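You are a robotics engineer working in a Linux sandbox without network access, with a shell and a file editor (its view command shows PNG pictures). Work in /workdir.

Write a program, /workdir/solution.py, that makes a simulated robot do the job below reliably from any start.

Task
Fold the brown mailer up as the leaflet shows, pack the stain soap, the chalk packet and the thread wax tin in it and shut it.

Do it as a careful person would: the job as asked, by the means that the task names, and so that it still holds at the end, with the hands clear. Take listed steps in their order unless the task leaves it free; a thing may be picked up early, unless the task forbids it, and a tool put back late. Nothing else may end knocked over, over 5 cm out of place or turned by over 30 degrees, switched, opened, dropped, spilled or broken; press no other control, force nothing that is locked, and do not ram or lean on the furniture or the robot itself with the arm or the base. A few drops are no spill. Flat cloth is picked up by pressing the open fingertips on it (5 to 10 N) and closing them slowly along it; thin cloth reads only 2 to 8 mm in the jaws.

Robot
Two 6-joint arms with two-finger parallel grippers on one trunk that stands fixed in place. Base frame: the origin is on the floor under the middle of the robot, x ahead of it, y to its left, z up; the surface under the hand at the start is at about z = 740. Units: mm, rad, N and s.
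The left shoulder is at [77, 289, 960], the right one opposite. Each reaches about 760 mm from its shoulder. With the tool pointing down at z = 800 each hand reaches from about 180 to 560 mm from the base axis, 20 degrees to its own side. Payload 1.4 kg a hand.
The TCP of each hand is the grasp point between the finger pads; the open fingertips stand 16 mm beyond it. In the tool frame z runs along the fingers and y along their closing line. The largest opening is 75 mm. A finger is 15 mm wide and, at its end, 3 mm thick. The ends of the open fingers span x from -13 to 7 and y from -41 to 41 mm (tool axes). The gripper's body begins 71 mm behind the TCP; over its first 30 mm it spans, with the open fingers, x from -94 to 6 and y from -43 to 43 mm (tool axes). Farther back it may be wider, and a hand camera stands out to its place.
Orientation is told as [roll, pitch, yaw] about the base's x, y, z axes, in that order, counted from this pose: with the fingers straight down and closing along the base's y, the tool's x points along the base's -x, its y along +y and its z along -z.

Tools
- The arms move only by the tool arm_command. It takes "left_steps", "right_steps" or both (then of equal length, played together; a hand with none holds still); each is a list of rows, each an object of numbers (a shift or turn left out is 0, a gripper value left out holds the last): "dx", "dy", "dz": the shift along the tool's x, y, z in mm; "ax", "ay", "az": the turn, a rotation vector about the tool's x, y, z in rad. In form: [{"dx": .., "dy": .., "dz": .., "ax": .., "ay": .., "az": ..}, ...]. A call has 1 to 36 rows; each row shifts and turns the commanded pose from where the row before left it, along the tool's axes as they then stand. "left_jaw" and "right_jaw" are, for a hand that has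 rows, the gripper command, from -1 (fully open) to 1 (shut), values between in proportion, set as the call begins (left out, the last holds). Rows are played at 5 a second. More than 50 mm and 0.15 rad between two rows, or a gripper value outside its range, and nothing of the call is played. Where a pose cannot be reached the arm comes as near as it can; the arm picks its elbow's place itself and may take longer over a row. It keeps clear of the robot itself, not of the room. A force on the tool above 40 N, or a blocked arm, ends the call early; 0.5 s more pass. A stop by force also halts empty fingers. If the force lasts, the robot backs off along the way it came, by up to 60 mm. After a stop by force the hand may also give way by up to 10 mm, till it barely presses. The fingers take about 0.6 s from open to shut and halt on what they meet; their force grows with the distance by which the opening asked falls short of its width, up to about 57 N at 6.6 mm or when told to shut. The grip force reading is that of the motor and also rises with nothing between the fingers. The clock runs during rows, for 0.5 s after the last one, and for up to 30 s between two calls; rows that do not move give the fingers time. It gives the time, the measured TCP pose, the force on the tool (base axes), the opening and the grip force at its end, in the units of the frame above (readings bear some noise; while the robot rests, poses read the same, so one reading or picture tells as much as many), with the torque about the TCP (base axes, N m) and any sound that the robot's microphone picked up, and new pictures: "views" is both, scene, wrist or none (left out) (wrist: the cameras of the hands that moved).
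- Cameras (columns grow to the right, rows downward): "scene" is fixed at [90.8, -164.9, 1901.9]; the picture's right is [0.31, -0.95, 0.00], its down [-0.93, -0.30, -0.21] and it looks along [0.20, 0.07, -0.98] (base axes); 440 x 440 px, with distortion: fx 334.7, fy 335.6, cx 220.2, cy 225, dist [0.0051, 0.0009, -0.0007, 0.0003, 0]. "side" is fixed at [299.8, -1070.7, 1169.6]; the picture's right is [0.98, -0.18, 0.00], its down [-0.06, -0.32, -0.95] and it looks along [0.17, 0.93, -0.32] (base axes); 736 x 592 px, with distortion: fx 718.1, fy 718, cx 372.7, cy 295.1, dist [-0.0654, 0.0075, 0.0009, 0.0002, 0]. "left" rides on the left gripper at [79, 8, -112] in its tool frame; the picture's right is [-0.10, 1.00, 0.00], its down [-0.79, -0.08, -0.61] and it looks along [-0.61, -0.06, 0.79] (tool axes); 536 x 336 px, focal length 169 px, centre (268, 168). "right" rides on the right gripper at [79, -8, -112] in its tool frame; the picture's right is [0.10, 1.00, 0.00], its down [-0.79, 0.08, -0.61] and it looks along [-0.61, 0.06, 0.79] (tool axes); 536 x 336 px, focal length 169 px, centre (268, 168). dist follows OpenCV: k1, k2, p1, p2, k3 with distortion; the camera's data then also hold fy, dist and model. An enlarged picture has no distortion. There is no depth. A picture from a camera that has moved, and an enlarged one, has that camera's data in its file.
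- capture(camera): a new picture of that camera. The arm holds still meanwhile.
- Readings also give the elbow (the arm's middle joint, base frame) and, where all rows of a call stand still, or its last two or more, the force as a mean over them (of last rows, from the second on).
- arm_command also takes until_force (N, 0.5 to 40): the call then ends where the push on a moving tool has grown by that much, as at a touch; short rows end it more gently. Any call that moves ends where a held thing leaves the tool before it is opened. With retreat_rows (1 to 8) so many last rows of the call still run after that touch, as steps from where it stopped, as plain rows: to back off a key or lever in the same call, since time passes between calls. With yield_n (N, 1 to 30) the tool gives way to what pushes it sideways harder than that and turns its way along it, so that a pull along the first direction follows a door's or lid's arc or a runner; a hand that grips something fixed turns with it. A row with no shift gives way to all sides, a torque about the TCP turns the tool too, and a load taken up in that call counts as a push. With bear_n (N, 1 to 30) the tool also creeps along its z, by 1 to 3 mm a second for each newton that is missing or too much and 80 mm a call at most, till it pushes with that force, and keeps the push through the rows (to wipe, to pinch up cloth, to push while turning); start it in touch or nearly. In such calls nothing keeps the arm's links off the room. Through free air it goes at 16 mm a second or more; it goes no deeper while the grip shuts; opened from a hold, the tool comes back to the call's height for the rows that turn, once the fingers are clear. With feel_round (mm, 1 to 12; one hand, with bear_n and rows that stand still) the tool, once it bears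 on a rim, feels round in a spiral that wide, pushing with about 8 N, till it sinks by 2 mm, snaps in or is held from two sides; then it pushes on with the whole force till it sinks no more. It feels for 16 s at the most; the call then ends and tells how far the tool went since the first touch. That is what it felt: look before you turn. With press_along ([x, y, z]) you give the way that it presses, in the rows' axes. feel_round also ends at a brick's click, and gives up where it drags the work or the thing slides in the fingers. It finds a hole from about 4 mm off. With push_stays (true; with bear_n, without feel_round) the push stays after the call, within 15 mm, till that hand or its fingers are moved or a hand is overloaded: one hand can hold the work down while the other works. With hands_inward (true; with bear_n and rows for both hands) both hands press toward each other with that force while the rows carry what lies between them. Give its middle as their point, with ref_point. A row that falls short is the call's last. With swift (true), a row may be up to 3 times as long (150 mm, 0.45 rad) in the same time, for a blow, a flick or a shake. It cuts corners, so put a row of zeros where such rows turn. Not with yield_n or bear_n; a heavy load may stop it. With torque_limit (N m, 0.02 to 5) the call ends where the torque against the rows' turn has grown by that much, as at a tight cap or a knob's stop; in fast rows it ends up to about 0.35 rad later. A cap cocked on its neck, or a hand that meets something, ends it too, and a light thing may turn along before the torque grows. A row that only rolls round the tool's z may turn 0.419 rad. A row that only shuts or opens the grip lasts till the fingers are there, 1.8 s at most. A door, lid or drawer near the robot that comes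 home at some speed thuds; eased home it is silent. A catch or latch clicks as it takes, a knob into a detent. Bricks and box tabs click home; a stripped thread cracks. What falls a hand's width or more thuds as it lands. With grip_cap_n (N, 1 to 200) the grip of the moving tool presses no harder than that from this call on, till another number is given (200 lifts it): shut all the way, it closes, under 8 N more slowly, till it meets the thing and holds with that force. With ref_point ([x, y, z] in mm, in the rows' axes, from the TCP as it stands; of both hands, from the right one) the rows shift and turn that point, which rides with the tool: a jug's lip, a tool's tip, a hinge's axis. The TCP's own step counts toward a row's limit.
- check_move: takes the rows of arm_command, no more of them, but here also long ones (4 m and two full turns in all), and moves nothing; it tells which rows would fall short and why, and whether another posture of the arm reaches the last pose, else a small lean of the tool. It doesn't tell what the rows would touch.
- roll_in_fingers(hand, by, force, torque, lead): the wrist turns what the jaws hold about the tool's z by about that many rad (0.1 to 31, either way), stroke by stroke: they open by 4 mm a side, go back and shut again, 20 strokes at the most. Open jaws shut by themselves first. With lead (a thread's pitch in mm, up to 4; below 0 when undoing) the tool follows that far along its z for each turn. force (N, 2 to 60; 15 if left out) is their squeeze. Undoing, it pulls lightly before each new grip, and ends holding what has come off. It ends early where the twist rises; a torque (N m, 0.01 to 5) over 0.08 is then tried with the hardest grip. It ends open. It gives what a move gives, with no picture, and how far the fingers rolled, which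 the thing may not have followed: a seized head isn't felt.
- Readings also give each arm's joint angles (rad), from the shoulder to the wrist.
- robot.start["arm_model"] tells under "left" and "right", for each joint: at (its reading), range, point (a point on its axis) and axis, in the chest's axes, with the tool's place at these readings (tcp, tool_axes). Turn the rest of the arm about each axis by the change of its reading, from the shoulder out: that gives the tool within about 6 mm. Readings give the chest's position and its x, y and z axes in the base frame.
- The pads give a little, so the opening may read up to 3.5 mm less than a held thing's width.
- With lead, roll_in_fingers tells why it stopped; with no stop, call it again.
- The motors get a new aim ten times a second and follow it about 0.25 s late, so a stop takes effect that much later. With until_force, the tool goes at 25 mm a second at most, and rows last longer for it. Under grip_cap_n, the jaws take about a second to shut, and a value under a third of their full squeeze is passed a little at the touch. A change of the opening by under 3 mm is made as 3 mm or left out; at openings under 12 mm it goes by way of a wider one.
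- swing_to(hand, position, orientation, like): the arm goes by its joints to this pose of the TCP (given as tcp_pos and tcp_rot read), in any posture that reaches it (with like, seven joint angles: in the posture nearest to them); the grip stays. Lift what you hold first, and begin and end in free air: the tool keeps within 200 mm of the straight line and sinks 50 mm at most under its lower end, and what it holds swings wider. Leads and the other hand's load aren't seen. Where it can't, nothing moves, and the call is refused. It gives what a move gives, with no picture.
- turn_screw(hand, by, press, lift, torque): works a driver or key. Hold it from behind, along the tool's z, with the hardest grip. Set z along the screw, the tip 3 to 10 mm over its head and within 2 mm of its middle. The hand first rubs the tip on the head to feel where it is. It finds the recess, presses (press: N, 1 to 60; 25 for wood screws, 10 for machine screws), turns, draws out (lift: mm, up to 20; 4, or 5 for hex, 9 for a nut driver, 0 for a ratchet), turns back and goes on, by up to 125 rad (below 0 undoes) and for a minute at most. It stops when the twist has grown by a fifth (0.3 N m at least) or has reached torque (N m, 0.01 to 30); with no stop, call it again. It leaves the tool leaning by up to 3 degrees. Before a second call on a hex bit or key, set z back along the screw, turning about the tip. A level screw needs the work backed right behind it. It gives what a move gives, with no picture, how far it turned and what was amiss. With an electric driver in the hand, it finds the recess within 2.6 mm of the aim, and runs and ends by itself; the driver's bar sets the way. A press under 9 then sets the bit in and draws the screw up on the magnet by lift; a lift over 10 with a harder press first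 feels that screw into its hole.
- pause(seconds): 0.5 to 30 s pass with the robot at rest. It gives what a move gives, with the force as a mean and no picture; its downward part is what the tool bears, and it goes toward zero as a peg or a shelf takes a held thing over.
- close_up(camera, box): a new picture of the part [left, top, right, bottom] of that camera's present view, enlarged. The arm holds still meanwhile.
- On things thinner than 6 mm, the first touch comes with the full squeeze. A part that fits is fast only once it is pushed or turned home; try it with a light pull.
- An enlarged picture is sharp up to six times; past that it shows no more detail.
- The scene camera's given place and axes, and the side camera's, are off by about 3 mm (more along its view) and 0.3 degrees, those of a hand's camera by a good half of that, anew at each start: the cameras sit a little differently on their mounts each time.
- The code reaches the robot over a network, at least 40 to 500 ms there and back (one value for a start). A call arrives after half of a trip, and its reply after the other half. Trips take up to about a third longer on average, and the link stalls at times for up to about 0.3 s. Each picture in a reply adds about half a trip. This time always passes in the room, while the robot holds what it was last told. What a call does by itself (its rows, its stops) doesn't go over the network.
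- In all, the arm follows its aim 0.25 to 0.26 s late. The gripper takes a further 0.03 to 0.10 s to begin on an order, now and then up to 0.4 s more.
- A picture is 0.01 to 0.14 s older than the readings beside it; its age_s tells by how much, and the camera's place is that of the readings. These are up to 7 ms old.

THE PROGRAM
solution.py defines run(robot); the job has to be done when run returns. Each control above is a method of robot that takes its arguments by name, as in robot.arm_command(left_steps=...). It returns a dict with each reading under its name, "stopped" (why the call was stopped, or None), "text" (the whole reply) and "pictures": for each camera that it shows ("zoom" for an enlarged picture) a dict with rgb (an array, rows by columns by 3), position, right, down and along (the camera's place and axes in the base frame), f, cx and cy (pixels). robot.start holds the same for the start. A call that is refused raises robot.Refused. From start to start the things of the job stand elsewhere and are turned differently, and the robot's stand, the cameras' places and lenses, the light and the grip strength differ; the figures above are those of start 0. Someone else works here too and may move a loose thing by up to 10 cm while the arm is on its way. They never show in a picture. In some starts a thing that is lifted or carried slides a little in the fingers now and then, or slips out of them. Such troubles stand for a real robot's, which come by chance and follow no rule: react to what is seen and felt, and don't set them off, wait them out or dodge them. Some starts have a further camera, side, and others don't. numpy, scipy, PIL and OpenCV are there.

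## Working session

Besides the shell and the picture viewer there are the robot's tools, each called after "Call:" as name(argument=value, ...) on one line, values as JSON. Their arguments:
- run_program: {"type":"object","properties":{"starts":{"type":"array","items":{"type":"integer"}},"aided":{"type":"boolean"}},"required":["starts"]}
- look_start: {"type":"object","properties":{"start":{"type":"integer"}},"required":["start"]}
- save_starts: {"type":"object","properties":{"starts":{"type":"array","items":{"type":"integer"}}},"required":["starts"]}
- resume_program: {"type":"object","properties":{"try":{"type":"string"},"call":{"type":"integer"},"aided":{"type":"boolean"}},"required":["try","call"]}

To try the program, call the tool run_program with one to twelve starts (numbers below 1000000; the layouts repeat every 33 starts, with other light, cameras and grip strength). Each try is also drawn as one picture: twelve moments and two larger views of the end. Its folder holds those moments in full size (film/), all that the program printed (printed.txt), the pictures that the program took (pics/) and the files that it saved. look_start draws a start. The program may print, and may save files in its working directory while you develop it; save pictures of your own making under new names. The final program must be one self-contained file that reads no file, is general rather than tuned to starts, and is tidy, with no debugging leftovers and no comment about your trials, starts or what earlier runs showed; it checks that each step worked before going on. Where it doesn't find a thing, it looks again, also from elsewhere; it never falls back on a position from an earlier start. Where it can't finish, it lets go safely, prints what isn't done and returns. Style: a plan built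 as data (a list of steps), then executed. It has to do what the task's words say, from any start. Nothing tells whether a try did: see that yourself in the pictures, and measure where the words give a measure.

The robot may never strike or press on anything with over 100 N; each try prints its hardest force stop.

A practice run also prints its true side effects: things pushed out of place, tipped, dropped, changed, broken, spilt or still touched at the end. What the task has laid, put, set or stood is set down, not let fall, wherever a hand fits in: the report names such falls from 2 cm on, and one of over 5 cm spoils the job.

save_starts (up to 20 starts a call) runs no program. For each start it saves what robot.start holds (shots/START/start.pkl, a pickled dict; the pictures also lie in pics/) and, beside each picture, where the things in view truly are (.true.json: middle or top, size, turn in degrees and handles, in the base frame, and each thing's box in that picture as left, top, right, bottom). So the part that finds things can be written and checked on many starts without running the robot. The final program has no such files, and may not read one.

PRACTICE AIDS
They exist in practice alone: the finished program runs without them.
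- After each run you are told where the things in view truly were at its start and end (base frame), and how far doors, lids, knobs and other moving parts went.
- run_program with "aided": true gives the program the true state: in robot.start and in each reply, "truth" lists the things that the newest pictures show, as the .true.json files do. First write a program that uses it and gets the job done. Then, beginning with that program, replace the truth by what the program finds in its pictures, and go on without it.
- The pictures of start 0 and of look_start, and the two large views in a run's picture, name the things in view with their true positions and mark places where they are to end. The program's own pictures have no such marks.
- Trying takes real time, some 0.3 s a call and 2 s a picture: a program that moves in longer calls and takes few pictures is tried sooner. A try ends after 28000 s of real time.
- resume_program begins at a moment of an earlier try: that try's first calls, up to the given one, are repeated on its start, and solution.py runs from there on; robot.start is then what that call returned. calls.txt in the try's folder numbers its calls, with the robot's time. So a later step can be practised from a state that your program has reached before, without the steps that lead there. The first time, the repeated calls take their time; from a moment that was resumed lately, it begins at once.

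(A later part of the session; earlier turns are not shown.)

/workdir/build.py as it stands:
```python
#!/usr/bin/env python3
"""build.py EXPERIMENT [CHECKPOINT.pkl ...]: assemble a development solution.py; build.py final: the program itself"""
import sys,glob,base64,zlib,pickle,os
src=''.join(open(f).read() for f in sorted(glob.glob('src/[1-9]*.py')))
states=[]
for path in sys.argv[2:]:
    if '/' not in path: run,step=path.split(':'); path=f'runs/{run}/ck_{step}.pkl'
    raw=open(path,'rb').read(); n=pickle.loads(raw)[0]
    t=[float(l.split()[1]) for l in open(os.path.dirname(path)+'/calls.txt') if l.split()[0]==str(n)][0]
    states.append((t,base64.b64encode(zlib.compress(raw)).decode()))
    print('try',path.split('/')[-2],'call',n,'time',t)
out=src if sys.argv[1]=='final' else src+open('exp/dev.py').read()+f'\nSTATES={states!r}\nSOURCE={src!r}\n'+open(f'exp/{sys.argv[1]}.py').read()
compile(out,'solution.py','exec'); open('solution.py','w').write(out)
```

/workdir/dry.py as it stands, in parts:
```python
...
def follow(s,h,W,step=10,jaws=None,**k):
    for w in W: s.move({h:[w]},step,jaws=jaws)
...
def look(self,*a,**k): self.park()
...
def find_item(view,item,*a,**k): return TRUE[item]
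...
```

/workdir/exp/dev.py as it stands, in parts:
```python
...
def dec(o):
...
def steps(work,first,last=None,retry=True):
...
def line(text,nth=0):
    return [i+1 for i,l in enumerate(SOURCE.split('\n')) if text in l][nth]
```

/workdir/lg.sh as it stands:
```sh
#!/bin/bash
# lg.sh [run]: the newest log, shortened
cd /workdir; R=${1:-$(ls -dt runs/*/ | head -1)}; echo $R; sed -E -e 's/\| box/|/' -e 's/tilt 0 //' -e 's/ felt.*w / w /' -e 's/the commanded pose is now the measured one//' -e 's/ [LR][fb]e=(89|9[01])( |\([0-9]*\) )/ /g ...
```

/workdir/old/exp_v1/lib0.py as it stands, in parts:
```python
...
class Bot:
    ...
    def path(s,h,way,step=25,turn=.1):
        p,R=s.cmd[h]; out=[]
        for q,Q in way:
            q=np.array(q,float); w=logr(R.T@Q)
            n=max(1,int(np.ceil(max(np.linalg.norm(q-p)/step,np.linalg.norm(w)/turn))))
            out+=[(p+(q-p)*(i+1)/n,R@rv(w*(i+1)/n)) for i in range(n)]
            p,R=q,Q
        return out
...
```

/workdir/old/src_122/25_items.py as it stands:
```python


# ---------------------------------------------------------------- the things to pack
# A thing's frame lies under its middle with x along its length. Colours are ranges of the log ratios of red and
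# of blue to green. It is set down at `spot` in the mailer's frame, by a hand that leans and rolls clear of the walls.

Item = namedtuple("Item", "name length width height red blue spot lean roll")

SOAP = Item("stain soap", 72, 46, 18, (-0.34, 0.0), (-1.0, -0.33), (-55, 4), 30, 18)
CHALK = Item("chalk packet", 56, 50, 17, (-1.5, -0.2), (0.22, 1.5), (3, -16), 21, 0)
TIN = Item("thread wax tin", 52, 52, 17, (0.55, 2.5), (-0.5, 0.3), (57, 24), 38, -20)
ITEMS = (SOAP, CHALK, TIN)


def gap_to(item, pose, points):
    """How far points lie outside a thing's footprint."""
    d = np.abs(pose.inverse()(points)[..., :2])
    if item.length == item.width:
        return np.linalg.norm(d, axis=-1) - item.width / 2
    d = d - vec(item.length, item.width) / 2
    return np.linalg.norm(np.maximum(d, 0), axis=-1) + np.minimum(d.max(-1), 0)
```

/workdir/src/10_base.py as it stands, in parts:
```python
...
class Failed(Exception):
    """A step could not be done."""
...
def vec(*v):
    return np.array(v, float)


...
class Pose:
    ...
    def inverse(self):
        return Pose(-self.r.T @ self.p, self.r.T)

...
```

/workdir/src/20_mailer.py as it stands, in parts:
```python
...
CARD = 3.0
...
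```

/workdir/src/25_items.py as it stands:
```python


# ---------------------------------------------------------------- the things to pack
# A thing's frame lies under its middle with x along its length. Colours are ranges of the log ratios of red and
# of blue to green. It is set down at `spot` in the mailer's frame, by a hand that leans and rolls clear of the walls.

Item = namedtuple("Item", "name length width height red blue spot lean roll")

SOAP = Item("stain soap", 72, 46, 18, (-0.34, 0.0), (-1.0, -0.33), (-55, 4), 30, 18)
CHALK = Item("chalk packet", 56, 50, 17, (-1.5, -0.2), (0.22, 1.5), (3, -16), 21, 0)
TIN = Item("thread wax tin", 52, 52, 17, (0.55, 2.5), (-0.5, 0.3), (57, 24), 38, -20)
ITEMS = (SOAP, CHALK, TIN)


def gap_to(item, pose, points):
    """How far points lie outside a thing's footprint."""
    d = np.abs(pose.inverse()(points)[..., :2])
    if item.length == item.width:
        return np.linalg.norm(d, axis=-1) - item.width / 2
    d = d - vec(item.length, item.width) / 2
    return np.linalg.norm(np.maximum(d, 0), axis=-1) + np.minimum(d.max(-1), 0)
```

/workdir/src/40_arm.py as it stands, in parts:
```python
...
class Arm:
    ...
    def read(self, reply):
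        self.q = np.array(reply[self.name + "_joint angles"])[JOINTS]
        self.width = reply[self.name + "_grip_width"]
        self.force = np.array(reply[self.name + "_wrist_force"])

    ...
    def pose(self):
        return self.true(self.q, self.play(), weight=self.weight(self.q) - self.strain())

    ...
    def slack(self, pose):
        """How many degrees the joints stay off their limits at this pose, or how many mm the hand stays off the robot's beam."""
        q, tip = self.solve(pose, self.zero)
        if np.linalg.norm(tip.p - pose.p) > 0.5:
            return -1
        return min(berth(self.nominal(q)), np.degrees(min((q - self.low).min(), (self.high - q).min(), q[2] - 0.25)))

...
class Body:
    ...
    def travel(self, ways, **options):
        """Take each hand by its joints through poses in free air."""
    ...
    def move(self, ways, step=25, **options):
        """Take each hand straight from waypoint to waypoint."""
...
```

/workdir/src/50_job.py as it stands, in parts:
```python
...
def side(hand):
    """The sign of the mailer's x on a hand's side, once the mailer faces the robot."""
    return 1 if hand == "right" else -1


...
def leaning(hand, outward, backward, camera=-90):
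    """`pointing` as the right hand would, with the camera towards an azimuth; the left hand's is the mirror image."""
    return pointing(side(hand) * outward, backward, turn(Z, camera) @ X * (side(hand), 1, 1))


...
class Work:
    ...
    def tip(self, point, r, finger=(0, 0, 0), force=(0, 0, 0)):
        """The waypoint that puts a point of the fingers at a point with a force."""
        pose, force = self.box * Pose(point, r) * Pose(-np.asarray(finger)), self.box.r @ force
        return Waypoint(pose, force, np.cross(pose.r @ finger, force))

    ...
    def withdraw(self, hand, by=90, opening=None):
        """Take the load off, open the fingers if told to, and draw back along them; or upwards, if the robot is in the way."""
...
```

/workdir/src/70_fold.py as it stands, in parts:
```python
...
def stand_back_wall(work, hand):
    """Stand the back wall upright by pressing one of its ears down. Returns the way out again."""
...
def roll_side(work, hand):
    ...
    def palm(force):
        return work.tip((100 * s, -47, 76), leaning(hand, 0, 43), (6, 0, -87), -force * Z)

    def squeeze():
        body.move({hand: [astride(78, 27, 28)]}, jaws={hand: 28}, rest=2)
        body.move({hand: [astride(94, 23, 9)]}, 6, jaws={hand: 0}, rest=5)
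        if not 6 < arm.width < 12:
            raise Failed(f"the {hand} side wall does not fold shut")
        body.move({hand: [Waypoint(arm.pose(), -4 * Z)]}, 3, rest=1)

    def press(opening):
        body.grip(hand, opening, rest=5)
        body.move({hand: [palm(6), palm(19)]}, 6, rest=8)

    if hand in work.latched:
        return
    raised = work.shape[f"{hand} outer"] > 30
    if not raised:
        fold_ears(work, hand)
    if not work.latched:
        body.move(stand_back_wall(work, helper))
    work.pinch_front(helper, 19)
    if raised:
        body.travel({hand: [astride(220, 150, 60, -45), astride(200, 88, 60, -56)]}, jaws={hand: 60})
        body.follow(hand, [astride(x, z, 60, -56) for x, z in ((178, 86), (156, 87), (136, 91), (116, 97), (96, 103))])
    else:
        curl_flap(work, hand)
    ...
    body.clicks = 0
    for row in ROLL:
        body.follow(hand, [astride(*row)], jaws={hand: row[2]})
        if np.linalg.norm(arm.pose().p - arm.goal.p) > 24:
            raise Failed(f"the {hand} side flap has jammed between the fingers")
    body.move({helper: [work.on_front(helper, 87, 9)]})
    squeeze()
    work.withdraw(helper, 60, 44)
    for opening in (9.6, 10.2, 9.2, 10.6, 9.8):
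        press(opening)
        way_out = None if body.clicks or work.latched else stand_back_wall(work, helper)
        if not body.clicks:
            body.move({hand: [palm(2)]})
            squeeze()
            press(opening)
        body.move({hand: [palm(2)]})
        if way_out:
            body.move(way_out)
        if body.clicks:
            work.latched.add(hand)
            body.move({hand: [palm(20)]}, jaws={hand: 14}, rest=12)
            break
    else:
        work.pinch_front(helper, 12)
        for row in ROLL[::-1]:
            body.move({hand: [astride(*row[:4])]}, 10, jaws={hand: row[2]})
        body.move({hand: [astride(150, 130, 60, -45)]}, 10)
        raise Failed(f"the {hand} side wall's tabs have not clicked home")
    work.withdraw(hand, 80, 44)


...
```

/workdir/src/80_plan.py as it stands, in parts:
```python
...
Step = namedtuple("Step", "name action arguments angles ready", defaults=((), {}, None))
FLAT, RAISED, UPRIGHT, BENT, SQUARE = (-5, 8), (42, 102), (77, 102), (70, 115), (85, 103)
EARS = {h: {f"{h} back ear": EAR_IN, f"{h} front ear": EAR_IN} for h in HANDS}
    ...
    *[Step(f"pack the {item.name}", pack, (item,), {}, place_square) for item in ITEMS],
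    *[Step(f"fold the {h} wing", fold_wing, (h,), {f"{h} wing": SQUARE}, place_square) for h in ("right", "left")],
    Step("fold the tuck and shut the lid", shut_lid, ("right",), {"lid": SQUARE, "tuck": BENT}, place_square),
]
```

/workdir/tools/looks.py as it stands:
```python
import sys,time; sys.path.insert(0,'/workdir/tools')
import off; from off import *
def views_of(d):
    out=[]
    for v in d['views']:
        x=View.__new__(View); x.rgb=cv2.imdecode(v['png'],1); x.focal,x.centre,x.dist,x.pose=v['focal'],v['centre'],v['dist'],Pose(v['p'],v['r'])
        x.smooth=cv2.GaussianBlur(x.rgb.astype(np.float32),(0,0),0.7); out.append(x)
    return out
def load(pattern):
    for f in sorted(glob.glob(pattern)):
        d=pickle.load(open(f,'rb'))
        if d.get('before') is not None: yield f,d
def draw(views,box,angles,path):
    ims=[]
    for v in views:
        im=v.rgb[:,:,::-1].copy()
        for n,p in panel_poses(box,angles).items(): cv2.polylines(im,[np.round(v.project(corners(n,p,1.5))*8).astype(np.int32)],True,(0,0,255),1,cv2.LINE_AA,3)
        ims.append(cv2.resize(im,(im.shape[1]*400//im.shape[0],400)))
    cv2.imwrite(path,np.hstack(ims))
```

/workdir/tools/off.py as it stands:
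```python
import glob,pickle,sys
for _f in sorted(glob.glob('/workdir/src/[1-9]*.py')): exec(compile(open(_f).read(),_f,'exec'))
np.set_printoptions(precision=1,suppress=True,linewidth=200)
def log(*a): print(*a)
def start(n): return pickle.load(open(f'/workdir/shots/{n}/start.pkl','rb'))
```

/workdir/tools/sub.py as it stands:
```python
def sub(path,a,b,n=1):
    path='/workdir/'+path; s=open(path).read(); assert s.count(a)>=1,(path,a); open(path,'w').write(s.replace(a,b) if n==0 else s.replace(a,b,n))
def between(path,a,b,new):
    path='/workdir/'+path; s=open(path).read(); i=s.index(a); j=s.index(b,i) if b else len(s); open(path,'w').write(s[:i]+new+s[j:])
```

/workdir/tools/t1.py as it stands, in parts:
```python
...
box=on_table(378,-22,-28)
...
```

```bash
cd /workdir; python3 - <<'EOF'
import sys; sys.path.insert(0,'/workdir/tools')
from looks import *
out=[]
for run in sorted(glob.glob('/workdir/runs/12[0246]_*')):
    fs=sorted(glob.glob(run+'/look_*.pkl')); d=pickle.load(open(fs[-1],'rb'))
    if d['tag'].startswith('shut'):
        w=[t['centre'][2] for n,t in d['truth'].items() if 'wing' in n]
        out.append((run[14:],float(d['shape']['lid']),float(d['shape']['tuck']),round(np.mean(w)) if w else None))
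print(out)
EOF
grep -B3 -A4 "TROUBLE in slide_blank" runs/1[12]*/log.txt | cut -c1-230 | grep -v "scene\|^--"
```

```text
[('120_start33', 92.5, 84.0, 782), ('120_start35', 91.5, 96.5, 782), ('120_start36', 91.5, 111.0, 782), ('120_start37', 91.5, 111.5, 782), ('120_start39', 91.5, 85.0, 782), ('120_start40', 92.5, 91.5, 782), ('120_start41', 92.5, 96.5, 782), ('120_start43', 91.5, 105.0, 782), ('120_start44', 91.5, 92.5, 782), ('120_start45', 92.5, 104.0, 782), ('120_start46', 91.5, 96.0, 782), ('122_start38', 92.5, 95.0, 782), ('122_start42', 92.0, 112.5, 782), ('122_start47', 91.5, 102.5, 782), ('122_start48', 92.5, 99.0, 782), ('122_start49', 92.5, 98.5, 782), ('122_start50', 92.5, 94.0, 782), ('122_start51', 92.0, 84.5, 782), ('122_start52', 92.5, 84.0, 782), ('122_start67', 92.0, 105.5, 782), ('122_start7', 92.5, 84.0, 782), ('122_start76', 91.5, 85.0, 782), ('124_start66', 92.5, 84.0, 782), ('124_start68', 92.5, 98.5, 782), ('124_start70', 91.0, 106.0, 782), ('124_start71', 90.0, 85.5, 782), ('124_start72', 92.5, 84.0, 782), ('124_start73', 91.5, 111.0, 782), ('124_start74', 92.5, 95.0, 782), ('124_start75', 92.5, 84.5, 782), ('124_start77', 91.5, 100.0, 782), ('124_start79', 87.0, 108.0, 789), ('126_start100', 6.5, 72.0, 868), ('126_start106', 92.5, 97.5, 782), ('126_start78', 92.5, 84.0, 782), ('126_start79', 92.5, 92.0, 782), ('126_start80', 92.5, 84.0, 782), ('126_start81', 92.5, 89.0, 782), ('126_start82', 92.5, 90.0, 782), ('126_start83', 91.5, 85.0, 782), ('126_start84', 92.5, 93.5, 782), ('126_start85', 86.0, 88.0, 791), ('126_start99', 91.5, 85.0, 782)]
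runs/118_start16/log.txt-    [73] left chalk packet: 486 437 18 true 489 435 748 y18 t0
runs/118_start16/log.txt-[77] clear_table:  | box 400 20 -94 tilt 0 err -6.0 -1.3 -0.3
runs/118_start16/log.txt-   note 80 ['stopped in row 10 (left hand): the force on the tool passed its limit at 40 N (the readings are from after the stop); the commanded pose is now the measured one']
runs/118_start16/log.txt:[80] TROUBLE in slide_blank : <run_path>.Failed: an arm was stopped in row 10 (left hand): the force on the tool passed its limit at 40 N (the readings are from after the stop) @ ['slide_blank:1198', 'slid
runs/118_start16/log.txt-     l tip [-153.9  -37.8    3.6] miss [0. 0. 0.] read [ 1.7  3.4 -0.4] felt w 0.0
runs/118_start16/log.txt-     r tip [ 82.5 -55.9   2.4] miss [0. 0. 0.] read [ 3.5 -2.1 -3. ] felt w 0.0
runs/118_start16/log.txt-[82] trouble:  | box 379 38 -82 tilt 0 err 15.0 -19.3 -12.3
runs/118_start16/log.txt-[88] slide_blank:  | box 379 38 -82 tilt 0 err -5.5 -0.7 -0.4
runs/119_start0/log.txt-    [103] left chalk packet: 285 466 180 true 284 462 748 y-179 t0
runs/119_start0/log.txt-[107] clear_table:  | box 279 -58 -91 tilt 0 err -0.8 4.0 -0.6
runs/119_start0/log.txt-   note 111 ['stopped in row 1 (left hand): the force on the tool passed its limit at 40 N (the readings are from after the stop); the commanded pose is now the measured one']
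runs/119_start0/log.txt:[111] TROUBLE in slide_blank : <run_path>.Failed: an arm was stopped in row 1 (left hand): the force on the tool passed its limit at 40 N (the readings are from after the stop) @ ['slide_blank:1205', 'slide
runs/119_start0/log.txt-     l tip [-282.2  152.1    0.9] miss [0. 0. 0.] read [ 0.5 -0.1 -1.2] felt w 0.0
runs/119_start0/log.txt-     r tip [-23.5 156.9   4.1] miss [0. 0. 0.] read [ 0.3  1.3 -3.4] felt w 0.0
runs/119_start0/log.txt-[113] trouble:  | box 348 -9 -66 tilt 0 err -69.8 -45.0 -25.6
runs/119_start0/log.txt-[120] slide_blank:  | box 348 -8 -66 tilt 0 err -1.1 3.8 -0.4
runs/124_start74/log.txt-[58] clear_table:  | box 464 85 -173 tilt 0 err 6.0 6.9 -0.1
runs/124_start74/log.txt-   note 61 ['stopped in row 9 (right hand): the force on the tool passed its limit at 40 N (the readings are from after the stop); the commanded pose is now the measured one']
runs/124_start74/log.txt:[61] TROUBLE in slide_blank : <run_path>.Failed: an arm was stopped in row 9 (right hand): the force on the tool passed its limit at 40 N (the readings are from after the stop) @ ['slide_blank:1213', 'slid
runs/124_start74/log.txt-     l tip [-54.1 -35.8   3.2] miss [0. 0. 0.] read [-3.5  2.2 -2.6] felt w 0.0
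runs/124_start74/log.txt-     r tip [ 44.2 189.6   3.4] miss [0. 0. 0.] read [1.  1.3 0. ] felt w 0.0
runs/124_start74/log.txt-[63] trouble:  | box 453 87 -162 tilt 0 err 17.0 4.9 -11.1
runs/124_start74/log.txt-[69] slide_blank:  | box 453 87 -162 tilt 0 err 6.5 6.2 -0.2
runs/124_start79/log.txt-[69] slide_blank:  | box 482 -18 15 tilt 0 err 2.4 5.1 0.1
runs/124_start79/log.txt-[78] slide_blank:  | box 463 -40 -5 tilt 0 err 2.4 5.2 -0.2
runs/124_start79/log.txt-   note 81 ['stopped in row 6 (right hand): the force on the tool passed its limit at 40 N (the readings are from after the stop); the commanded pose is now the measured one']
runs/124_start79/log.txt:[81] TROUBLE in slide_blank : <run_path>.Failed: an arm was stopped in row 6 (right hand): the force on the tool passed its limit at 40 N (the readings are from after the stop) @ ['slide_blank:1213', 'slid
runs/124_start79/log.txt-     l tip [-18.4 266.3   2.9] miss [0. 0. 0.] read [-5.2  0.9 -2.7] felt w 0.0
runs/124_start79/log.txt-     r tip [-16.2 -27.5   4.3] miss [0. 0. 0.] read [-0.5 -0.4 -0.5] felt w 0.0
runs/124_start79/log.txt-[83] trouble:  | box 455 -42 -10 tilt 0 err 10.4 7.2 4.8
runs/124_start79/log.txt-[89] slide_blank:  | box 455 -42 -10 tilt 0 err 2.7 5.6 -0.5
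runs/126_start78/log.txt-[77] clear_table:  | box 311 -117 -88 tilt 0 err -6.0 1.0 0.2
runs/126_start78/log.txt-[85] slide_blank:  | box 360 -51 -64 tilt 0 err -5.6 0.1 -0.4
runs/126_start78/log.txt-   note 88 ['stopped in row 11 (left hand): the force on the tool passed its limit at 40 N (the readings are from after the stop); the commanded pose is now the measured one']
runs/126_start78/log.txt:[88] TROUBLE in slide_blank : <run_path>.Failed: an arm was stopped in row 11 (left hand): the force on the tool passed its limit at 40 N (the readings are from after the stop) @ ['slide_blank:1218', 'slid
runs/126_start78/log.txt-     l tip [-216.5  161.5   -0. ] miss [0. 0. 0.] read [ 1.8  2.2 -1.2] felt w 0.0
runs/126_start78/log.txt-     r tip [19.3 46.8  4.2] miss [0. 0. 0.] read [ 0.6 -3.3 -1.7] felt w 0.0
runs/126_start78/log.txt-[90] trouble:  | box 393 -20 -50 tilt 0 err -38.6 -30.9 -14.4
runs/126_start78/log.txt-[97] slide_blank:  | box 393 -20 -50 tilt 0 err -5.7 0.3 0.1
runs/126_start80/log.txt-[61] clear_table:  | box 464 -52 4 tilt 0 err 5.3 6.6 -0.3
runs/126_start80/log.txt-[69] slide_blank:  | box 439 -23 -14 tilt 0 err 5.9 5.9 0.4
runs/126_start80/log.txt-   note 71 ['stopped in row 8 (right hand): the force on the tool passed its limit at 40 N (the readings are from after the stop); the commanded pose is now the measured one']
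runs/126_start80/log.txt:[71] TROUBLE in slide_blank : <run_path>.Failed: an arm was stopped in row 8 (right hand): the force on the tool passed its limit at 40 N (the readings are from after the stop) @ ['slide_blank:1218', 'slid
runs/126_start80/log.txt-     l tip [-50.9 278.3   2.9] miss [0. 0. 0.] read [ 0.   0.  -2.5] felt w 0.0
runs/126_start80/log.txt-     r tip [ 24.5 -13.1   3.5] miss [0. 0. 0.] read [0.2 0.3 0.3] felt w 0.0
runs/126_start80/log.txt-[73] trouble:  | box 439 -23 -14 tilt 0 err 5.9 5.9 0.4
runs/126_start80/log.txt-[79] slide_blank:  | box 439 -23 -14 tilt 0 err 6.0 5.8 0.5
```

```bash
cd /workdir; cp -r src old/src_126; python3 - <<'EOF'
import sys; sys.path.insert(0,'tools')
from sub import sub
sub('src/25_items.py','(3, -16), 21, 0)','(3, -12), 21, 0)')
sub('src/80_plan.py','''FLAT, RAISED, UPRIGHT, BENT, SQUARE = (-5, 8), (42, 102), (77, 102), (70, 115), (85, 103)''',
'''FLAT, RAISED, UPRIGHT, BENT, SQUARE, SHUT = (-5, 8), (42, 102), (77, 102), (70, 120), (85, 103), (88.5, 103)''')
sub('src/80_plan.py','{"lid": SQUARE, "tuck": BENT}','{"lid": SHUT, "tuck": BENT}')
sub('src/80_plan.py','''    *[Step(f"fold the {h} wing"''','''    *[Step(f"keep the {item.name} out of the tuck's way", clear_lane, (item,), {}, place_square) for item in ITEMS],
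    *[Step(f"fold the {h} wing"''')
sub('src/70_fold.py','''    for opening in (9.6, 10.2, 9.2, 10.6, 9.8):
        press(opening)
        way_out = None if body.clicks or work.latched else stand_back_wall(work, helper)
        if not body.clicks:
            body.move({hand: [palm(2)]})
            squeeze()
            press(opening)
        body.move({hand: [palm(2)]})
        if way_out:
            body.move(way_out)
        if body.clicks:
            work.latched.add(hand)
            body.move({hand: [palm(20)]}, jaws={hand: 14}, rest=12)
            break
    else:
''','''    try:
        for opening in (9.6, 10.2, 9.2, 10.6, 9.8):
            if not body.clicks:
                seat_tabs(opening)
    finally:
        if body.clicks:
            work.latched.add(hand)
    if hand not in work.latched:
''')
sub('src/70_fold.py','''        raise Failed(f"the {hand} side wall's tabs have not clicked home")
''','''        raise Failed(f"the {hand} side wall's tabs have not clicked home")
    body.move({hand: [palm(20)]}, jaws={hand: 14}, rest=12)
''')
sub('src/70_fold.py','''        body.move({hand: [palm(6), palm(19)]}, 6, rest=8)

''','''        body.move({hand: [palm(6), palm(19)]}, 6, rest=8)

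    def seat_tabs(opening):
        press(opening)
        way_out = None if body.clicks or work.latched else stand_back_wall(work, helper)
        if not body.clicks:
            body.move({hand: [palm(2)]})
            squeeze()
            press(opening)
        body.move({hand: [palm(2)]})
        if way_out:
            body.move(way_out)

''')
EOF
grep -n "clicks" src/*.py; grep -h -B2 "heard: click" runs/12[246]_*/log.txt | grep -v note | grep -o "[a-z_]*:[0-9]* [lr] tip" | sort | uniq -c; grep -h "heard" runs/12[0246]_*/log.txt | sed -E "s/.*heard: //" | sort | uniq -c
```

```text
src/40_arm.py:197:        self.clicks = 0
src/40_arm.py:201:        self.clicks += str(reply.get("heard")).count("click")
src/70_fold.py:261:        way_out = None if body.clicks or work.latched else stand_back_wall(work, helper)
src/70_fold.py:262:        if not body.clicks:
src/70_fold.py:284:    body.clicks = 0
src/70_fold.py:294:            if not body.clicks:
src/70_fold.py:297:        if body.clicks:
     12 press:1680 l tip
     12 press:1680 r tip
      3 press:1681 r tip
     12 squeeze:1677 l tip
      9 squeeze:1677 r tip
      1 click, click', 'stopped in row 12 (right hand): the held thing left the tool; the commanded pose is now the measured one']
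      2 click, click', 'stopped in row 2 (left hand): the held thing left the tool; the commanded pose is now the measured one']
      2 click, click', 'stopped in row 2 (right hand): the held thing left the tool; the commanded pose is now the measured one']
      1 click, click', 'stopped in row 3 (left hand): the held thing left the tool; the commanded pose is now the measured one']
      5 click, click', 'stopped in row 4 (left hand): the held thing left the tool; the commanded pose is now the measured one']
      9 click, click', 'stopped in row 5 (left hand): the held thing left the tool; the commanded pose is now the measured one']
      2 click, click', 'stopped in row 5 (right hand): the held thing left the tool; the commanded pose is now the measured one']
      9 click, click', 'stopped in row 6 (left hand): the held thing left the tool; the commanded pose is now the measured one']
      1 click, click', 'stopped in row 6 (right hand): the held thing left the tool; the commanded pose is now the measured one']
      1 click, click', 'stopped in row 7 (left hand): the held thing left the tool; the commanded pose is now the measured one']
      3 click, click', 'stopped in row 7 (right hand): the held thing left the tool; the commanded pose is now the measured one']
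      1 click, click', 'stopped in row 8 (left hand): the held thing left the tool; the commanded pose is now the measured one']
     52 click, click']
```

```bash
cd /workdir; python3 - <<'EOF'
import sys; sys.path.insert(0,'tools')
from sub import sub
sub('src/70_fold.py','''    squeeze()
    work.withdraw(helper, 60, 44)
    try:
        for opening in (9.6, 10.2, 9.2, 10.6, 9.8):
            if not body.clicks:
                seat_tabs(opening)
''','''    try:
        squeeze()
        work.withdraw(helper, 60, 44)
        for opening in (9.6, 10.2, 9.2, 10.6, 9.8):
            seat_tabs(opening)
            if body.clicks:
                break
''')
open('src/60_items.py','a').write('''

def clear_lane(work, item):
    """With the fingertips on its top, draw a packed thing back from where the tuck is to go down inside the front wall."""
    for _ in range(4):
        work.look("lid")
        lane = work.box([(x, -51, 0) for x in range(-85, 86, 5)])
        seen = [find_item(view, item, work.box.p[:2] - 130, work.box.p[:2] + 130, 30) for view in work.views]
        close = [work.box.inverse()(pose.p) for pose in seen if pose and gap_to(item, pose, lane).min() < 0]
        if not close:
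            return
        top = vec(*np.clip(close[0][:2], (-65, -30), (65, 0)), CARD + item.height)
        hand = "right" if top[0] > 0 else "left"
        r = leaning(hand, 0, 15)
        work.body.travel({hand: [work.tip((170 * side(hand), -50, 150), r), work.tip(top + (0, -15, 90), r)]}, jaws={hand: 0})
        work.body.follow(hand, [work.tip(top + height * Z, r) for height in (60, 40, 24, 12)])
        work.body.move({hand: [work.tip(top, r), work.tip(top, r, force=-3 * Z), work.tip(top + 12 * Y, r, force=1.5 * Y - 3 * Z)]}, 3, rest=2)
        work.withdraw(hand)
    raise Failed(f"the {item.name} stays in the tuck's way")
''')
EOF
sed -n 268,312p src/70_fold.py; cat tools/dry.py | head -50; cat exp/t1.py; ls runs/126_start99/ck_*
```

```text
            body.move(way_out)

    if hand in work.latched:
        return
    raised = work.shape[f"{hand} outer"] > 30
    if not raised:
        fold_ears(work, hand)
    if not work.latched:
        body.move(stand_back_wall(work, helper))
    work.pinch_front(helper, 19)
    if raised:
        body.travel({hand: [astride(220, 150, 60, -45), astride(200, 88, 60, -56)]}, jaws={hand: 60})
        body.follow(hand, [astride(x, z, 60, -56) for x, z in ((178, 86), (156, 87), (136, 91), (116, 97), (96, 103))])
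    else:
        curl_flap(work, hand)
    work.shape.update({f"{hand} outer": 50, f"{hand} top": 30, f"{hand} inner": 45})
    body.clicks = 0
    for row in ROLL:
        body.follow(hand, [astride(*row)], jaws={hand: row[2]})
        if np.linalg.norm(arm.pose().p - arm.goal.p) > 24:
            raise Failed(f"the {hand} side flap has jammed between the fingers")
    body.move({helper: [work.on_front(helper, 87, 9)]})
    try:
        squeeze()
        work.withdraw(helper, 60, 44)
        for opening in (9.6, 10.2, 9.2, 10.6, 9.8):
            seat_tabs(opening)
            if body.clicks:
                break
    finally:
        if body.clicks:
            work.latched.add(hand)
    if hand not in work.latched:
        work.pinch_front(helper, 12)
        for row in ROLL[::-1]:
            body.move({hand: [astride(*row[:4])]}, 10, jaws={hand: row[2]})
        body.move({hand: [astride(150, 130, 60, -45)]}, 10)
        raise Failed(f"the {hand} side wall's tabs have not clicked home")
    body.move({hand: [palm(20)]}, jaws={hand: 14}, rest=12)
    work.withdraw(hand, 80, 44)


def hold_lid(work, hand, lid):
    """Pinch the lid across the tuck's crease, set it at an angle and press the mailer on the table by it."""
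    body, s, first = work.body, side(hand), work.shape["lid"]
"""dry(work, action, *args): run an action on a make-believe robot that goes where it is aimed; tells the least joint slack and clipped pushes"""
import sys; sys.path.insert(0,'/workdir/tools')
from ck import *
import copy
class Fake:
    class Refused(Exception): pass
    def pause(s,**k): pass
def dry(work,action,*args,verbose=False,width=None):
    body=work.body; body.robot=Fake(); body.clicks=0; notes={}
    def drive(plans,jaws=None,**k):
        f=sys._getframe(1)
        while f.f_code.co_name in ('drive','move','follow','travel','grip'): f=f.f_back
        for h,plan in plans.items():
            a=body.arms[h]
            for q,a.goal,a.push in plan:
                sl=np.degrees(np.minimum(q-a.low,a.high-q)); key=(f.f_code.co_name,f.f_lineno,h[0])
                load=(np.abs(a.torques(q,a.push))/a.STIFFNESS+a.drag(q)).max()
                old=notes.get(key,(999,0,0,0))
                notes[key]=(min(old[0],sl.min()),old[1] if old[0]<sl.min() else sl.argmin(),max(old[2],load),max(old[3],np.linalg.norm(a.push[:3])))
                a.aim=a.q=a.sent=q
        play({},jaws)
        if f.f_code.co_name=='squeeze': body.arms[h].width=9
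    def play(commands,jaws=None,*a,**k):
        for h,o in (jaws or {}).items(): body.arms[h].width=max(o,width or 3)
        body.clicks+=1
    body.drive=drive; body.play=play; work.look=lambda *a:None; work.catch_=work.catch
    work.catch=lambda *a,**k: work.catch_(*a,**k) or True
    err=None
    try: action(work,*args)
    except Failed as e:
        import traceback; err=f'{e} @{[f.lineno for f in traceback.extract_tb(e.__traceback__)][1:3]}'
    del work.catch
    if verbose:
        for k,v in notes.items(): print('  ',k,'slack %.0f (j%d) load %.3f push %.1f'%v)
    k=min(notes,key=lambda k:notes[k][0]) if notes else None
    if not notes: return err or "-"
    return err or '%.0f(j%d %s:%d)'%(*notes[k][:2],k[2],k[1])
_glance=glance
def glance(work,hand,item,near,hidden=0):
    if item is SOAP:
        a=work.arms[hand]
        for i in range(4):
            log('q',np.degrees(a.q),'lag',np.degrees(a.sent-a.q),'tip',a.pose().p,'goal',a.goal.p,'force',a.force,'t',work.body.robot.lastmove['time'])
            log(work.body.robot.lastmove['text'][:300].replace('\n',' '))
            _glance(work,hand,item,near,40)
            a.read(work.body.robot.pause(seconds=0.5))
        raise SystemExit
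    return _glance(work,hand,item,near,hidden)
def experiment(work,nxt):
    steps(work,nxt,'clear_table')
runs/126_start99/ck_calibrate_l_5.pkl
runs/126_start99/ck_calibrate_l_7.pkl
runs/126_start99/ck_calibrate_r_5.pkl
runs/126_start99/ck_calibrate_r_7.pkl
runs/126_start99/ck_clear_table.pkl
runs/126_start99/ck_crease_back.pkl
runs/126_start99/ck_crease_back_1.pkl
runs/126_start99/ck_crease_front.pkl
runs/126_start99/ck_end.pkl
runs/126_start99/ck_fold_back.pkl
runs/126_start99/ck_fold_ears_l.pkl
runs/126_start99/ck_fold_ears_r.pkl
runs/126_start99/ck_fold_front.pkl
runs/126_start99/ck_fold_front_1.pkl
runs/126_start99/ck_fold_wing_l.pkl
runs/126_start99/ck_fold_wing_l_1.pkl
runs/126_start99/ck_fold_wing_r.pkl
runs/126_start99/ck_pack_packet.pkl
runs/126_start99/ck_pack_soap.pkl
runs/126_start99/ck_pack_tin.pkl
runs/126_start99/ck_roll_side_l.pkl
runs/126_start99/ck_roll_side_r.pkl
runs/126_start99/ck_shut_lid_r.pkl
runs/126_start99/ck_shut_lid_r_1.pkl
runs/126_start99/ck_slide_blank.pkl
runs/126_start99/ck_survey.pkl
```

```bash
cd /workdir; python3 - <<'EOF'
import sys; sys.path.insert(0,'tools')
from sub import sub
s=open('src/60_items.py').read()
s=s[:s.index('\n\ndef clear_lane')]+'''

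def clear_lane(work):
    """With the fingertips on their tops, draw packed things back from where the tuck is to go down inside the front wall."""
    for _ in range(6):
        work.look("lid")
        lane = work.box([(x, -51, 0) for x in range(-85, 86, 5)])
        seen = [(item, find_item(view, item, work.box.p[:2] - 130, work.box.p[:2] + 130, 30))
                for item, view in product(ITEMS, work.views)]
        close = [(item, pose) for item, pose in seen if pose and gap_to(item, pose, lane).min() < 0]
        if not close:
            return
        item, pose = close[0]
        top = vec(*np.clip(work.box.inverse()(pose.p)[:2], (-65, -30), (65, 0)), CARD + item.height)
        hand = "right" if top[0] > 0 else "left"
        r = leaning(hand, 0, 15)
        work.body.travel({hand: [work.tip((170 * side(hand), -50, 150), r), work.tip(top + (0, -15, 90), r)]}, jaws={hand: 0})
        work.body.follow(hand, [work.tip(top + height * Z, r) for height in (60, 40, 24, 12)])
        work.body.move({hand: [work.tip(top, r), work.tip(top, r, force=-3 * Z),
                               work.tip(top + 12 * Y, r, force=1.5 * Y - 3 * Z)]}, 3, rest=2)
        work.withdraw(hand)
    print("A packed thing may still lie in the tuck's way.")
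'''
open('src/60_items.py','w').write(s)
sub('src/80_plan.py','''    *[Step(f"keep the {item.name} out of the tuck's way", clear_lane, (item,), {}, place_square) for item in ITEMS],
''','''    Step("make way for the tuck", clear_lane, (), {}, place_square),
''')
EOF
cat > exp/t1.py <<'EOF'
def experiment(work,nxt):
    global TRACE
    TRACE=lambda f,l,n: (4 if l==line('work.body.move({hand: [work.tip(top, r), work.tip(top, r, force=-3 * Z),') else 1) if f=='clear_lane' else 0
    steps(work,'clear_lane')
EOF
cat tools/ck.py; python3 - <<'EOF'
import sys; sys.path.insert(0,'/workdir/tools')
from dry import *
import pickle
for run in ('126_start85','126_start82','126_start99','126_start100'):
    n,nxt,e=pickle.load(open(f'/workdir/runs/{run}/ck_fold_wing_r.pkl','rb')); w=dec(e); w.arms=w.body.arms
    out=[]
    for x in (-65,-5,5,65):
        for y in (-30,-15):
            hand='right' if x>0 else 'left'; r=leaning(hand,0,15); top=vec(x,y,20)
            out.append(round(min(w.arms[hand].slack(w.tip(p,r).pose) for p in (top,top+12*Y,top+(0,-15,90),(170*side(hand),-50,150)))))
    print(run,w.box.p,out)
EOF
python3 build.py t1 126_start85:fold_wing_r 126_start82:fold_wing_r
```

```text
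import sys; sys.path.insert(0,'/workdir/tools')
import off; from off import *
_d=open('/workdir/exp/dev.py').read(); exec(_d[_d.index('def dec('):_d.index('def checkpoint')])
def ck(path):
    n,nxt,e=pickle.load(open(path,'rb')); w=dec(e); w.arms=w.body.arms; w.__dict__.setdefault('latched',set()); w.__dict__.setdefault('curled',set()); w.__dict__.setdefault('laden',set()); return w
def offset(w,h,way):
    a=w.arms[h]; q=a.solve(way.pose,a.zero,way.wrench); c=q+a.torques(q,way.wrench)/a.STIFFNESS+a.drag(q)*np.sign(a.torques(q,way.wrench))
    t=a.nominal(q).twist_to(a.nominal(c)); tc=(a.nominal(c)*TIP.inverse()).p-(a.nominal(q)*TIP.inverse()).p
    return round(np.linalg.norm(tc),1),round(np.degrees(np.linalg.norm(t[3:])),1),np.degrees(c-q)
126_start85 [387.1   2.2 740. ] [39, 39, 37, 36, 38, 38, 40, 40]
126_start82 [388.7  -3.1 740. ] [42, 42, 40, 39, 42, 42, 44, 44]
126_start99 [391.4   4.8 740. ] [44, 44, 43, 42, 39, 38, 42, 42]
126_start100 [369.2   5.4 740. ] [38, 42, 38, 40, 37, 40, 36, 42]
try 126_start85 call 573 time 1178.6
try 126_start82 call 543 time 997.4
```

Call:
resume_program(try="126_start85", call=573, aided=true)

```text
start 85: the program ran to its end; ended at 1452 s after 176 calls; force stops 1, the hardest at 40 N; side effects: none; picture: runs/127_start85/film.png
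truly, at the start (base frame, mm): brown mailer middle [335.0, 25.0, 741.0], turned -99.0 degrees; stain soap middle [568.0, 381.0, 749.0], turned 24.0 degrees; brown mailer inside top [339.0, 24.0, 743.0], turned -99.0 degrees; chalk packet middle [430.0, 423.0, 748.0], turned 159.0 degrees; thread wax tin middle [271.0, -393.0, 748.0], turned 34.0 degrees; brown mailer right front ear middle [222.0, -87.0, 741.0], turned to -0.0 degrees (shut 90.0, open 0.0); brown mailer front wall middle [240.0, 39.0, 741.0], turned to 0.0 degrees (shut 90.0, open 0.0); brown mailer right outer wall middle [314.0, -111.0, 741.0], turned to 0.0 degrees (shut 90.0, open 0.0); brown mailer right wall top middle [308.0, -149.0, 741.0], turned to 0.0 degrees (shut 90.0, open 0.0); brown mailer left front ear middle [260.0, 165.0, 741.0], turned to -0.0 degrees (shut 90.0, open 0.0); brown mailer right inner wall middle [303.0, -186.0, 741.0], turned to 0.0 degrees (shut 90.0, open 0.0); brown mailer right back ear middle [409.0, -115.0, 741.0], turned to 0.0 degrees (shut 90.0, open 0.0); brown mailer back wall middle [430.0, 11.0, 741.0], turned to -0.0 degrees (shut 90.0, open 0.0); brown mailer left outer wall middle [355.0, 162.0, 741.0], turned to 0.0 degrees (shut 90.0, open 0.0); brown mailer left wall top middle [361.0, 199.0, 741.0], turned to 0.0 degrees (shut 90.0, open 0.0); brown mailer left inner wall middle [367.0, 236.0, 741.0], turned to 0.0 degrees (shut 90.0, open 0.0)
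truly, at the end (base frame, mm): brown mailer middle [366.0, -10.0, 741.0], turned -91.0 degrees; stain soap middle [368.0, 47.0, 752.0], turned -3.0 degrees; brown mailer inside top [370.0, -10.0, 743.0], turned -91.0 degrees; chalk packet middle [345.0, -22.0, 751.0], turned -167.0 degrees; thread wax tin middle [398.0, -67.0, 751.0], turned 111.0 degrees; brown mailer left wall top middle [368.0, 90.0, 810.0], turned to 90.6 degrees (shut 90.0, open 0.0); brown mailer right wall top middle [365.0, -110.0, 811.0], turned to 88.3 degrees (shut 90.0, open 0.0); brown mailer left front ear middle [334.0, 91.0, 775.0], turned to 89.5 degrees (shut 90.0, open 0.0); brown mailer right front ear middle [331.0, -109.0, 775.0], turned to 89.5 degrees (shut 90.0, open 0.0); brown mailer left outer wall middle [368.0, 94.0, 776.0], turned to 89.6 degrees (shut 90.0, open 0.0); brown mailer left lid wing middle [369.0, 82.0, 782.0], turned to 91.0 degrees (shut 90.0, open 0.0); brown mailer right outer wall middle [365.0, -113.0, 776.0], turned to 89.6 degrees (shut 90.0, open 0.0); brown mailer left inner wall middle [368.0, 87.0, 776.0], turned to 88.8 degrees (shut 90.0, open 0.0); brown mailer right lid wing middle [366.0, -101.0, 782.0], turned to 90.6 degrees (shut 90.0, open 0.0); brown mailer right inner wall middle [365.0, -106.0, 777.0], turned to 91.1 degrees (shut 90.0, open 0.0); brown mailer left back ear middle [401.0, 90.0, 774.0], turned to 89.6 degrees (shut 90.0, open 0.0)
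truly, parts that move: brown mailer right front ear turns from 90 (shut) to 0 (open) degrees: -0 at the start, -17.1 to 146.8 on the way, 89.5 at the end; brown mailer front wall turns from 90 (shut) to 0 (open) degrees: 0 at the start, 0 to 142.7 on the way, 89.5 at the end; brown mailer right outer wall turns from 90 (shut) to 0 (open) degrees: 0 at the start, -0.1 to 90.4 on the way, 89.6 at the end; brown mailer right wall top turns from 90 (shut) to 0 (open) degrees: 0 at the start, -0.5 to 98.2 on the way, 88.3 at the end; brown mailer left front ear turns from 90 (shut) to 0 (open) degrees: -0 at the start, -17.1 to 153.1 on the way, 89.5 at the end; brown mailer right inner wall turns from 90 (shut) to 0 (open) degrees: 0 at the start, 0 to 111.8 on the way, 91.1 at the end; brown mailer right back ear turns from 90 (shut) to 0 (open) degrees: 0 at the start, -26.3 to 161.2 on the way, 89.6 at the end; brown mailer back wall turns from 90 (shut) to 0 (open) degrees: -0 at the start, -0.1 to 147.1 on the way, 90.7 at the end
```

```bash
cd /workdir; TIPS='s/xxx//' W=250 ./lg.sh | sed -E 's/front=.*\| [0-9]+ -?[0-9]+ -?[0-9]+//'; ls $(ls -dt runs/*/ | head -1) | grep "^s0"
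```

```text
runs/127_start85/
[576] clear_lane:  err 15.0 9.2 0.4 soap(-57 1 12 y88 t0) packet(13 -27 11 y-76 t0) tin(56 33 11 y-158 t0)
    [576] zoom stain soap: 388 60 176 true 374 50 752 y-3 t0
    [576] zoom stain soap: None true 374 50 752 y-3 t0
    [576] zoom stain soap: 391 63 179 true 374 50 752 y-3 t0
    [576] zoom chalk packet: 362 -5 99 true 345 -20 751 y-167 t0
    [576] zoom chalk packet: 367 -7 90 true 345 -20 751 y-167 t0
    [576] zoom chalk packet: None true 345 -20 751 y-167 t0
    [576] zoom thread wax tin: 419 -54 90 true 404 -64 751 y111 t0
    [576] zoom thread wax tin: 421 -59 11 true 404 -64 751 y111 t0
    [576] zoom thread wax tin: None true 404 -64 751 y111 t0
    577 clear_lane:1446 r tip [ 13.3 -46.2 106.2] miss [ 5.7 -6.3 -3.8] read [-2.5  2.2  0.4] w 0.0
    578 clear_lane:1447 r tip [ 10.5 -32.4  75.8] miss [ 3.  -7.5 -4.2] read [-2.   4.2 -1.1] w 0.0
    579 clear_lane:1447 r tip [  4.5 -24.4  62.8] miss [-3.   0.5  2.8] read [ 1.8  0.7 -1.9] w 0.0
    580 clear_lane:1447 r tip [  7.5 -26.4  43.7] miss [-0.  -1.5 -0.3] read [ 1.5  1.1 -2. ] w 0.0
    581 clear_lane:1447 r tip [  6.4 -24.   32.6] miss [-1.1  0.9  0.6] read [ 0.3  0.6 -1.8] w 0.0
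    582 clear_lane:1448 r tip [  6.5 -19.9  21.8] miss [-1.  -7.   1.8] read [-3.   7.2 -6.6] w 0.0
[584] clear_lane1448:  err 13.0 9.2 -0.6 soap(-57 2 12 y87 t0) packet(13 -26 11 y-77 t0) tin(57 33 11 y-159 t0)
[591] clear_lane:  err 15.3 9.1 -0.5 soap(-57 2 12 y87 t0) packet(13 -25 11 y-77 t0) tin(57 33 11 y-159 t0)
    [591] zoom stain soap: 391 59 176 true 376 50 752 y-3 t0
    [591] zoom stain soap: None true 376 50 752 y-3 t0
    [591] zoom stain soap: 392 61 180 true 376 50 752 y-3 t0
    [591] zoom chalk packet: 365 -6 103 true 349 -20 751 y-167 t0
    [591] zoom chalk packet: 369 -9 90 true 349 -20 751 y-167 t0
    [591] zoom chalk packet: None true 349 -20 751 y-167 t0
    [591] zoom thread wax tin: 421 -55 90 true 407 -64 751 y111 t0
    [591] zoom thread wax tin: 424 -60 13 true 407 -64 751 y111 t0
    [591] zoom thread wax tin: None true 407 -64 751 y111 t0
    592 clear_lane:1446 r tip [ 11.8 -43.2 108.1] miss [ 3.6 -3.6 -1.9] read [-3.2  3.6  0.5] w 0.0
    593 clear_lane:1447 r tip [  6.3 -28.9  80.2] miss [-2.  -4.3  0.2] read [-0.6  1.6 -1.1] w 0.0
    594 clear_lane:1447 r tip [ 11.5 -26.9  59.4] miss [ 3.2 -2.3 -0.6] read [ 0.6  0.8 -1. ] w 0.0
    595 clear_lane:1447 r tip [  8.9 -23.9  43.5] miss [ 0.7  0.7 -0.5] read [ 0.6 -0.7 -2.6] w 0.0
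    596 clear_lane:1447 r tip [  8.  -23.2  32.5] miss [-0.3  1.4  0.5] read [ 0.1 -0.1 -1.9] w 0.0
    597 clear_lane:1448 r tip [  8.9 -21.6  21.5] miss [ 0.7 -8.9  1.5] read [-3.5  8.1 -6.5] w 0.0
[599] clear_lane1448:  err 14.3 9.1 -0.5 soap(-57 2 12 y87 t0) packet(13 -25 11 y-77 t0) tin(57 33 11 y-159 t0)
[606] clear_lane:  err 15.5 9.2 -0.4 soap(-57 2 12 y87 t0) packet(13 -25 11 y-77 t0) tin(57 33 11 y-159 t0)
    [606] zoom stain soap: 392 60 177 true 377 50 752 y-3 t0
    [606] zoom stain soap: None true 377 50 752 y-3 t0
    [606] zoom stain soap: 394 62 180 true 377 50 752 y-3 t0
    [606] zoom chalk packet: 367 -5 100 true 350 -20 751 y-167 t0
    [606] zoom chalk packet: 372 -8 90 true 350 -20 751 y-167 t0
    [606] zoom chalk packet: None true 350 -20 751 y-167 t0
    [606] zoom thread wax tin: 423 -54 90 true 408 -64 751 y111 t0
    [606] zoom thread wax tin: 425 -60 180 true 408 -64 751 y111 t0
    [606] zoom thread wax tin: None true 408 -64 751 y111 t0
    607 clear_lane:1446 r tip [  9.  -40.9 107.2] miss [ 1.5 -2.5 -2.8] read [-3.7  4.3  1.3] w 0.0
    608 clear_lane:1447 r tip [  7.5 -28.7  78.2] miss [ 0.  -5.3 -1.8] read [-2.6  3.  -1. ] w 0.0
    609 clear_lane:1447 r tip [  8.3 -24.1  59.3] miss [ 0.8 -0.7 -0.7] read [ 1.   0.7 -1.4] w 0.0
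    610 clear_lane:1447 r tip [  8.  -23.5  44.7] miss [ 0.5 -0.1  0.7] read [ 0.6 -0.1 -2.5] w 0.0
    611 clear_lane:1447 r tip [  7.5 -22.6  31.5] miss [-0.   0.8 -0.5] read [ 0.4 -0.5 -2.5] w 0.0
    612 clear_lane:1448 r tip [  6.5 -17.7  22.1] miss [-1.  -6.3  2.1] read [-2.   5.9 -5.4] w 0.0
[614] clear_lane1448:  err 15.5 9.2 -0.4 soap(-57 2 12 y87 t0) packet(13 -20 11 y-77 t0) tin(57 33 11 y-159 t0)
[621] clear_lane:  err 15.3 9.2 -0.4 soap(-57 2 12 y87 t0) packet(13 -20 11 y-77 t0) tin(57 33 11 y-159 t0)
    [621] zoom stain soap: 392 59 178 true 377 50 752 y-3 t0
    [621] zoom stain soap: None true 377 50 752 y-3 t0
    [621] zoom stain soap: 394 60 0 true 377 50 752 y-3 t0
    [621] zoom chalk packet: 373 -5 100 true 355 -20 751 y-167 t0
    [621] zoom chalk packet: 373 -9 11 true 355 -20 751 y-167 t0
    [621] zoom chalk packet: 373 -9 103 true 355 -20 751 y-167 t0
    [621] zoom thread wax tin: 422 -54 90 true 408 -64 751 y111 t0
    [621] zoom thread wax tin: 427 -60 11 true 408 -64 751 y111 t0
    [621] zoom thread wax tin: None true 408 -64 751 y111 t0
[660] fold_wing_r:  err 14.8 9.2 -0.2 soap(-57 2 12 y87 t0) packet(13 -20 11 y-77 t0) tin(57 33 11 y-158 t0)
[699] fold_wing_l:  err 15.0 9.4 0.1 soap(-57 1 12 y88 t0) packet(12 -21 11 y-76 t0) tin(56 33 11 y-158 t0)
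[749] shut_lid_r:  err 14.5 9.6 0.1 soap(-57 1 12 y88 t0) packet(12 -21 11 y-76 t0) tin(56 33 11 y-158 t0)
END calls 749
s000_clear_lane.jpg
s001_clear_lane1448.jpg
s002_clear_lane1448.jpg
s003_clear_lane.jpg
s004_clear_lane1448.jpg
s005_clear_lane1448.jpg
s006_clear_lane.jpg
s007_clear_lane1448.jpg
s008_clear_lane1448.jpg
s009_clear_lane.jpg
s010_fold_wing_r.jpg
s011_fold_wing_l.jpg
s012_shut_lid_r.jpg
```

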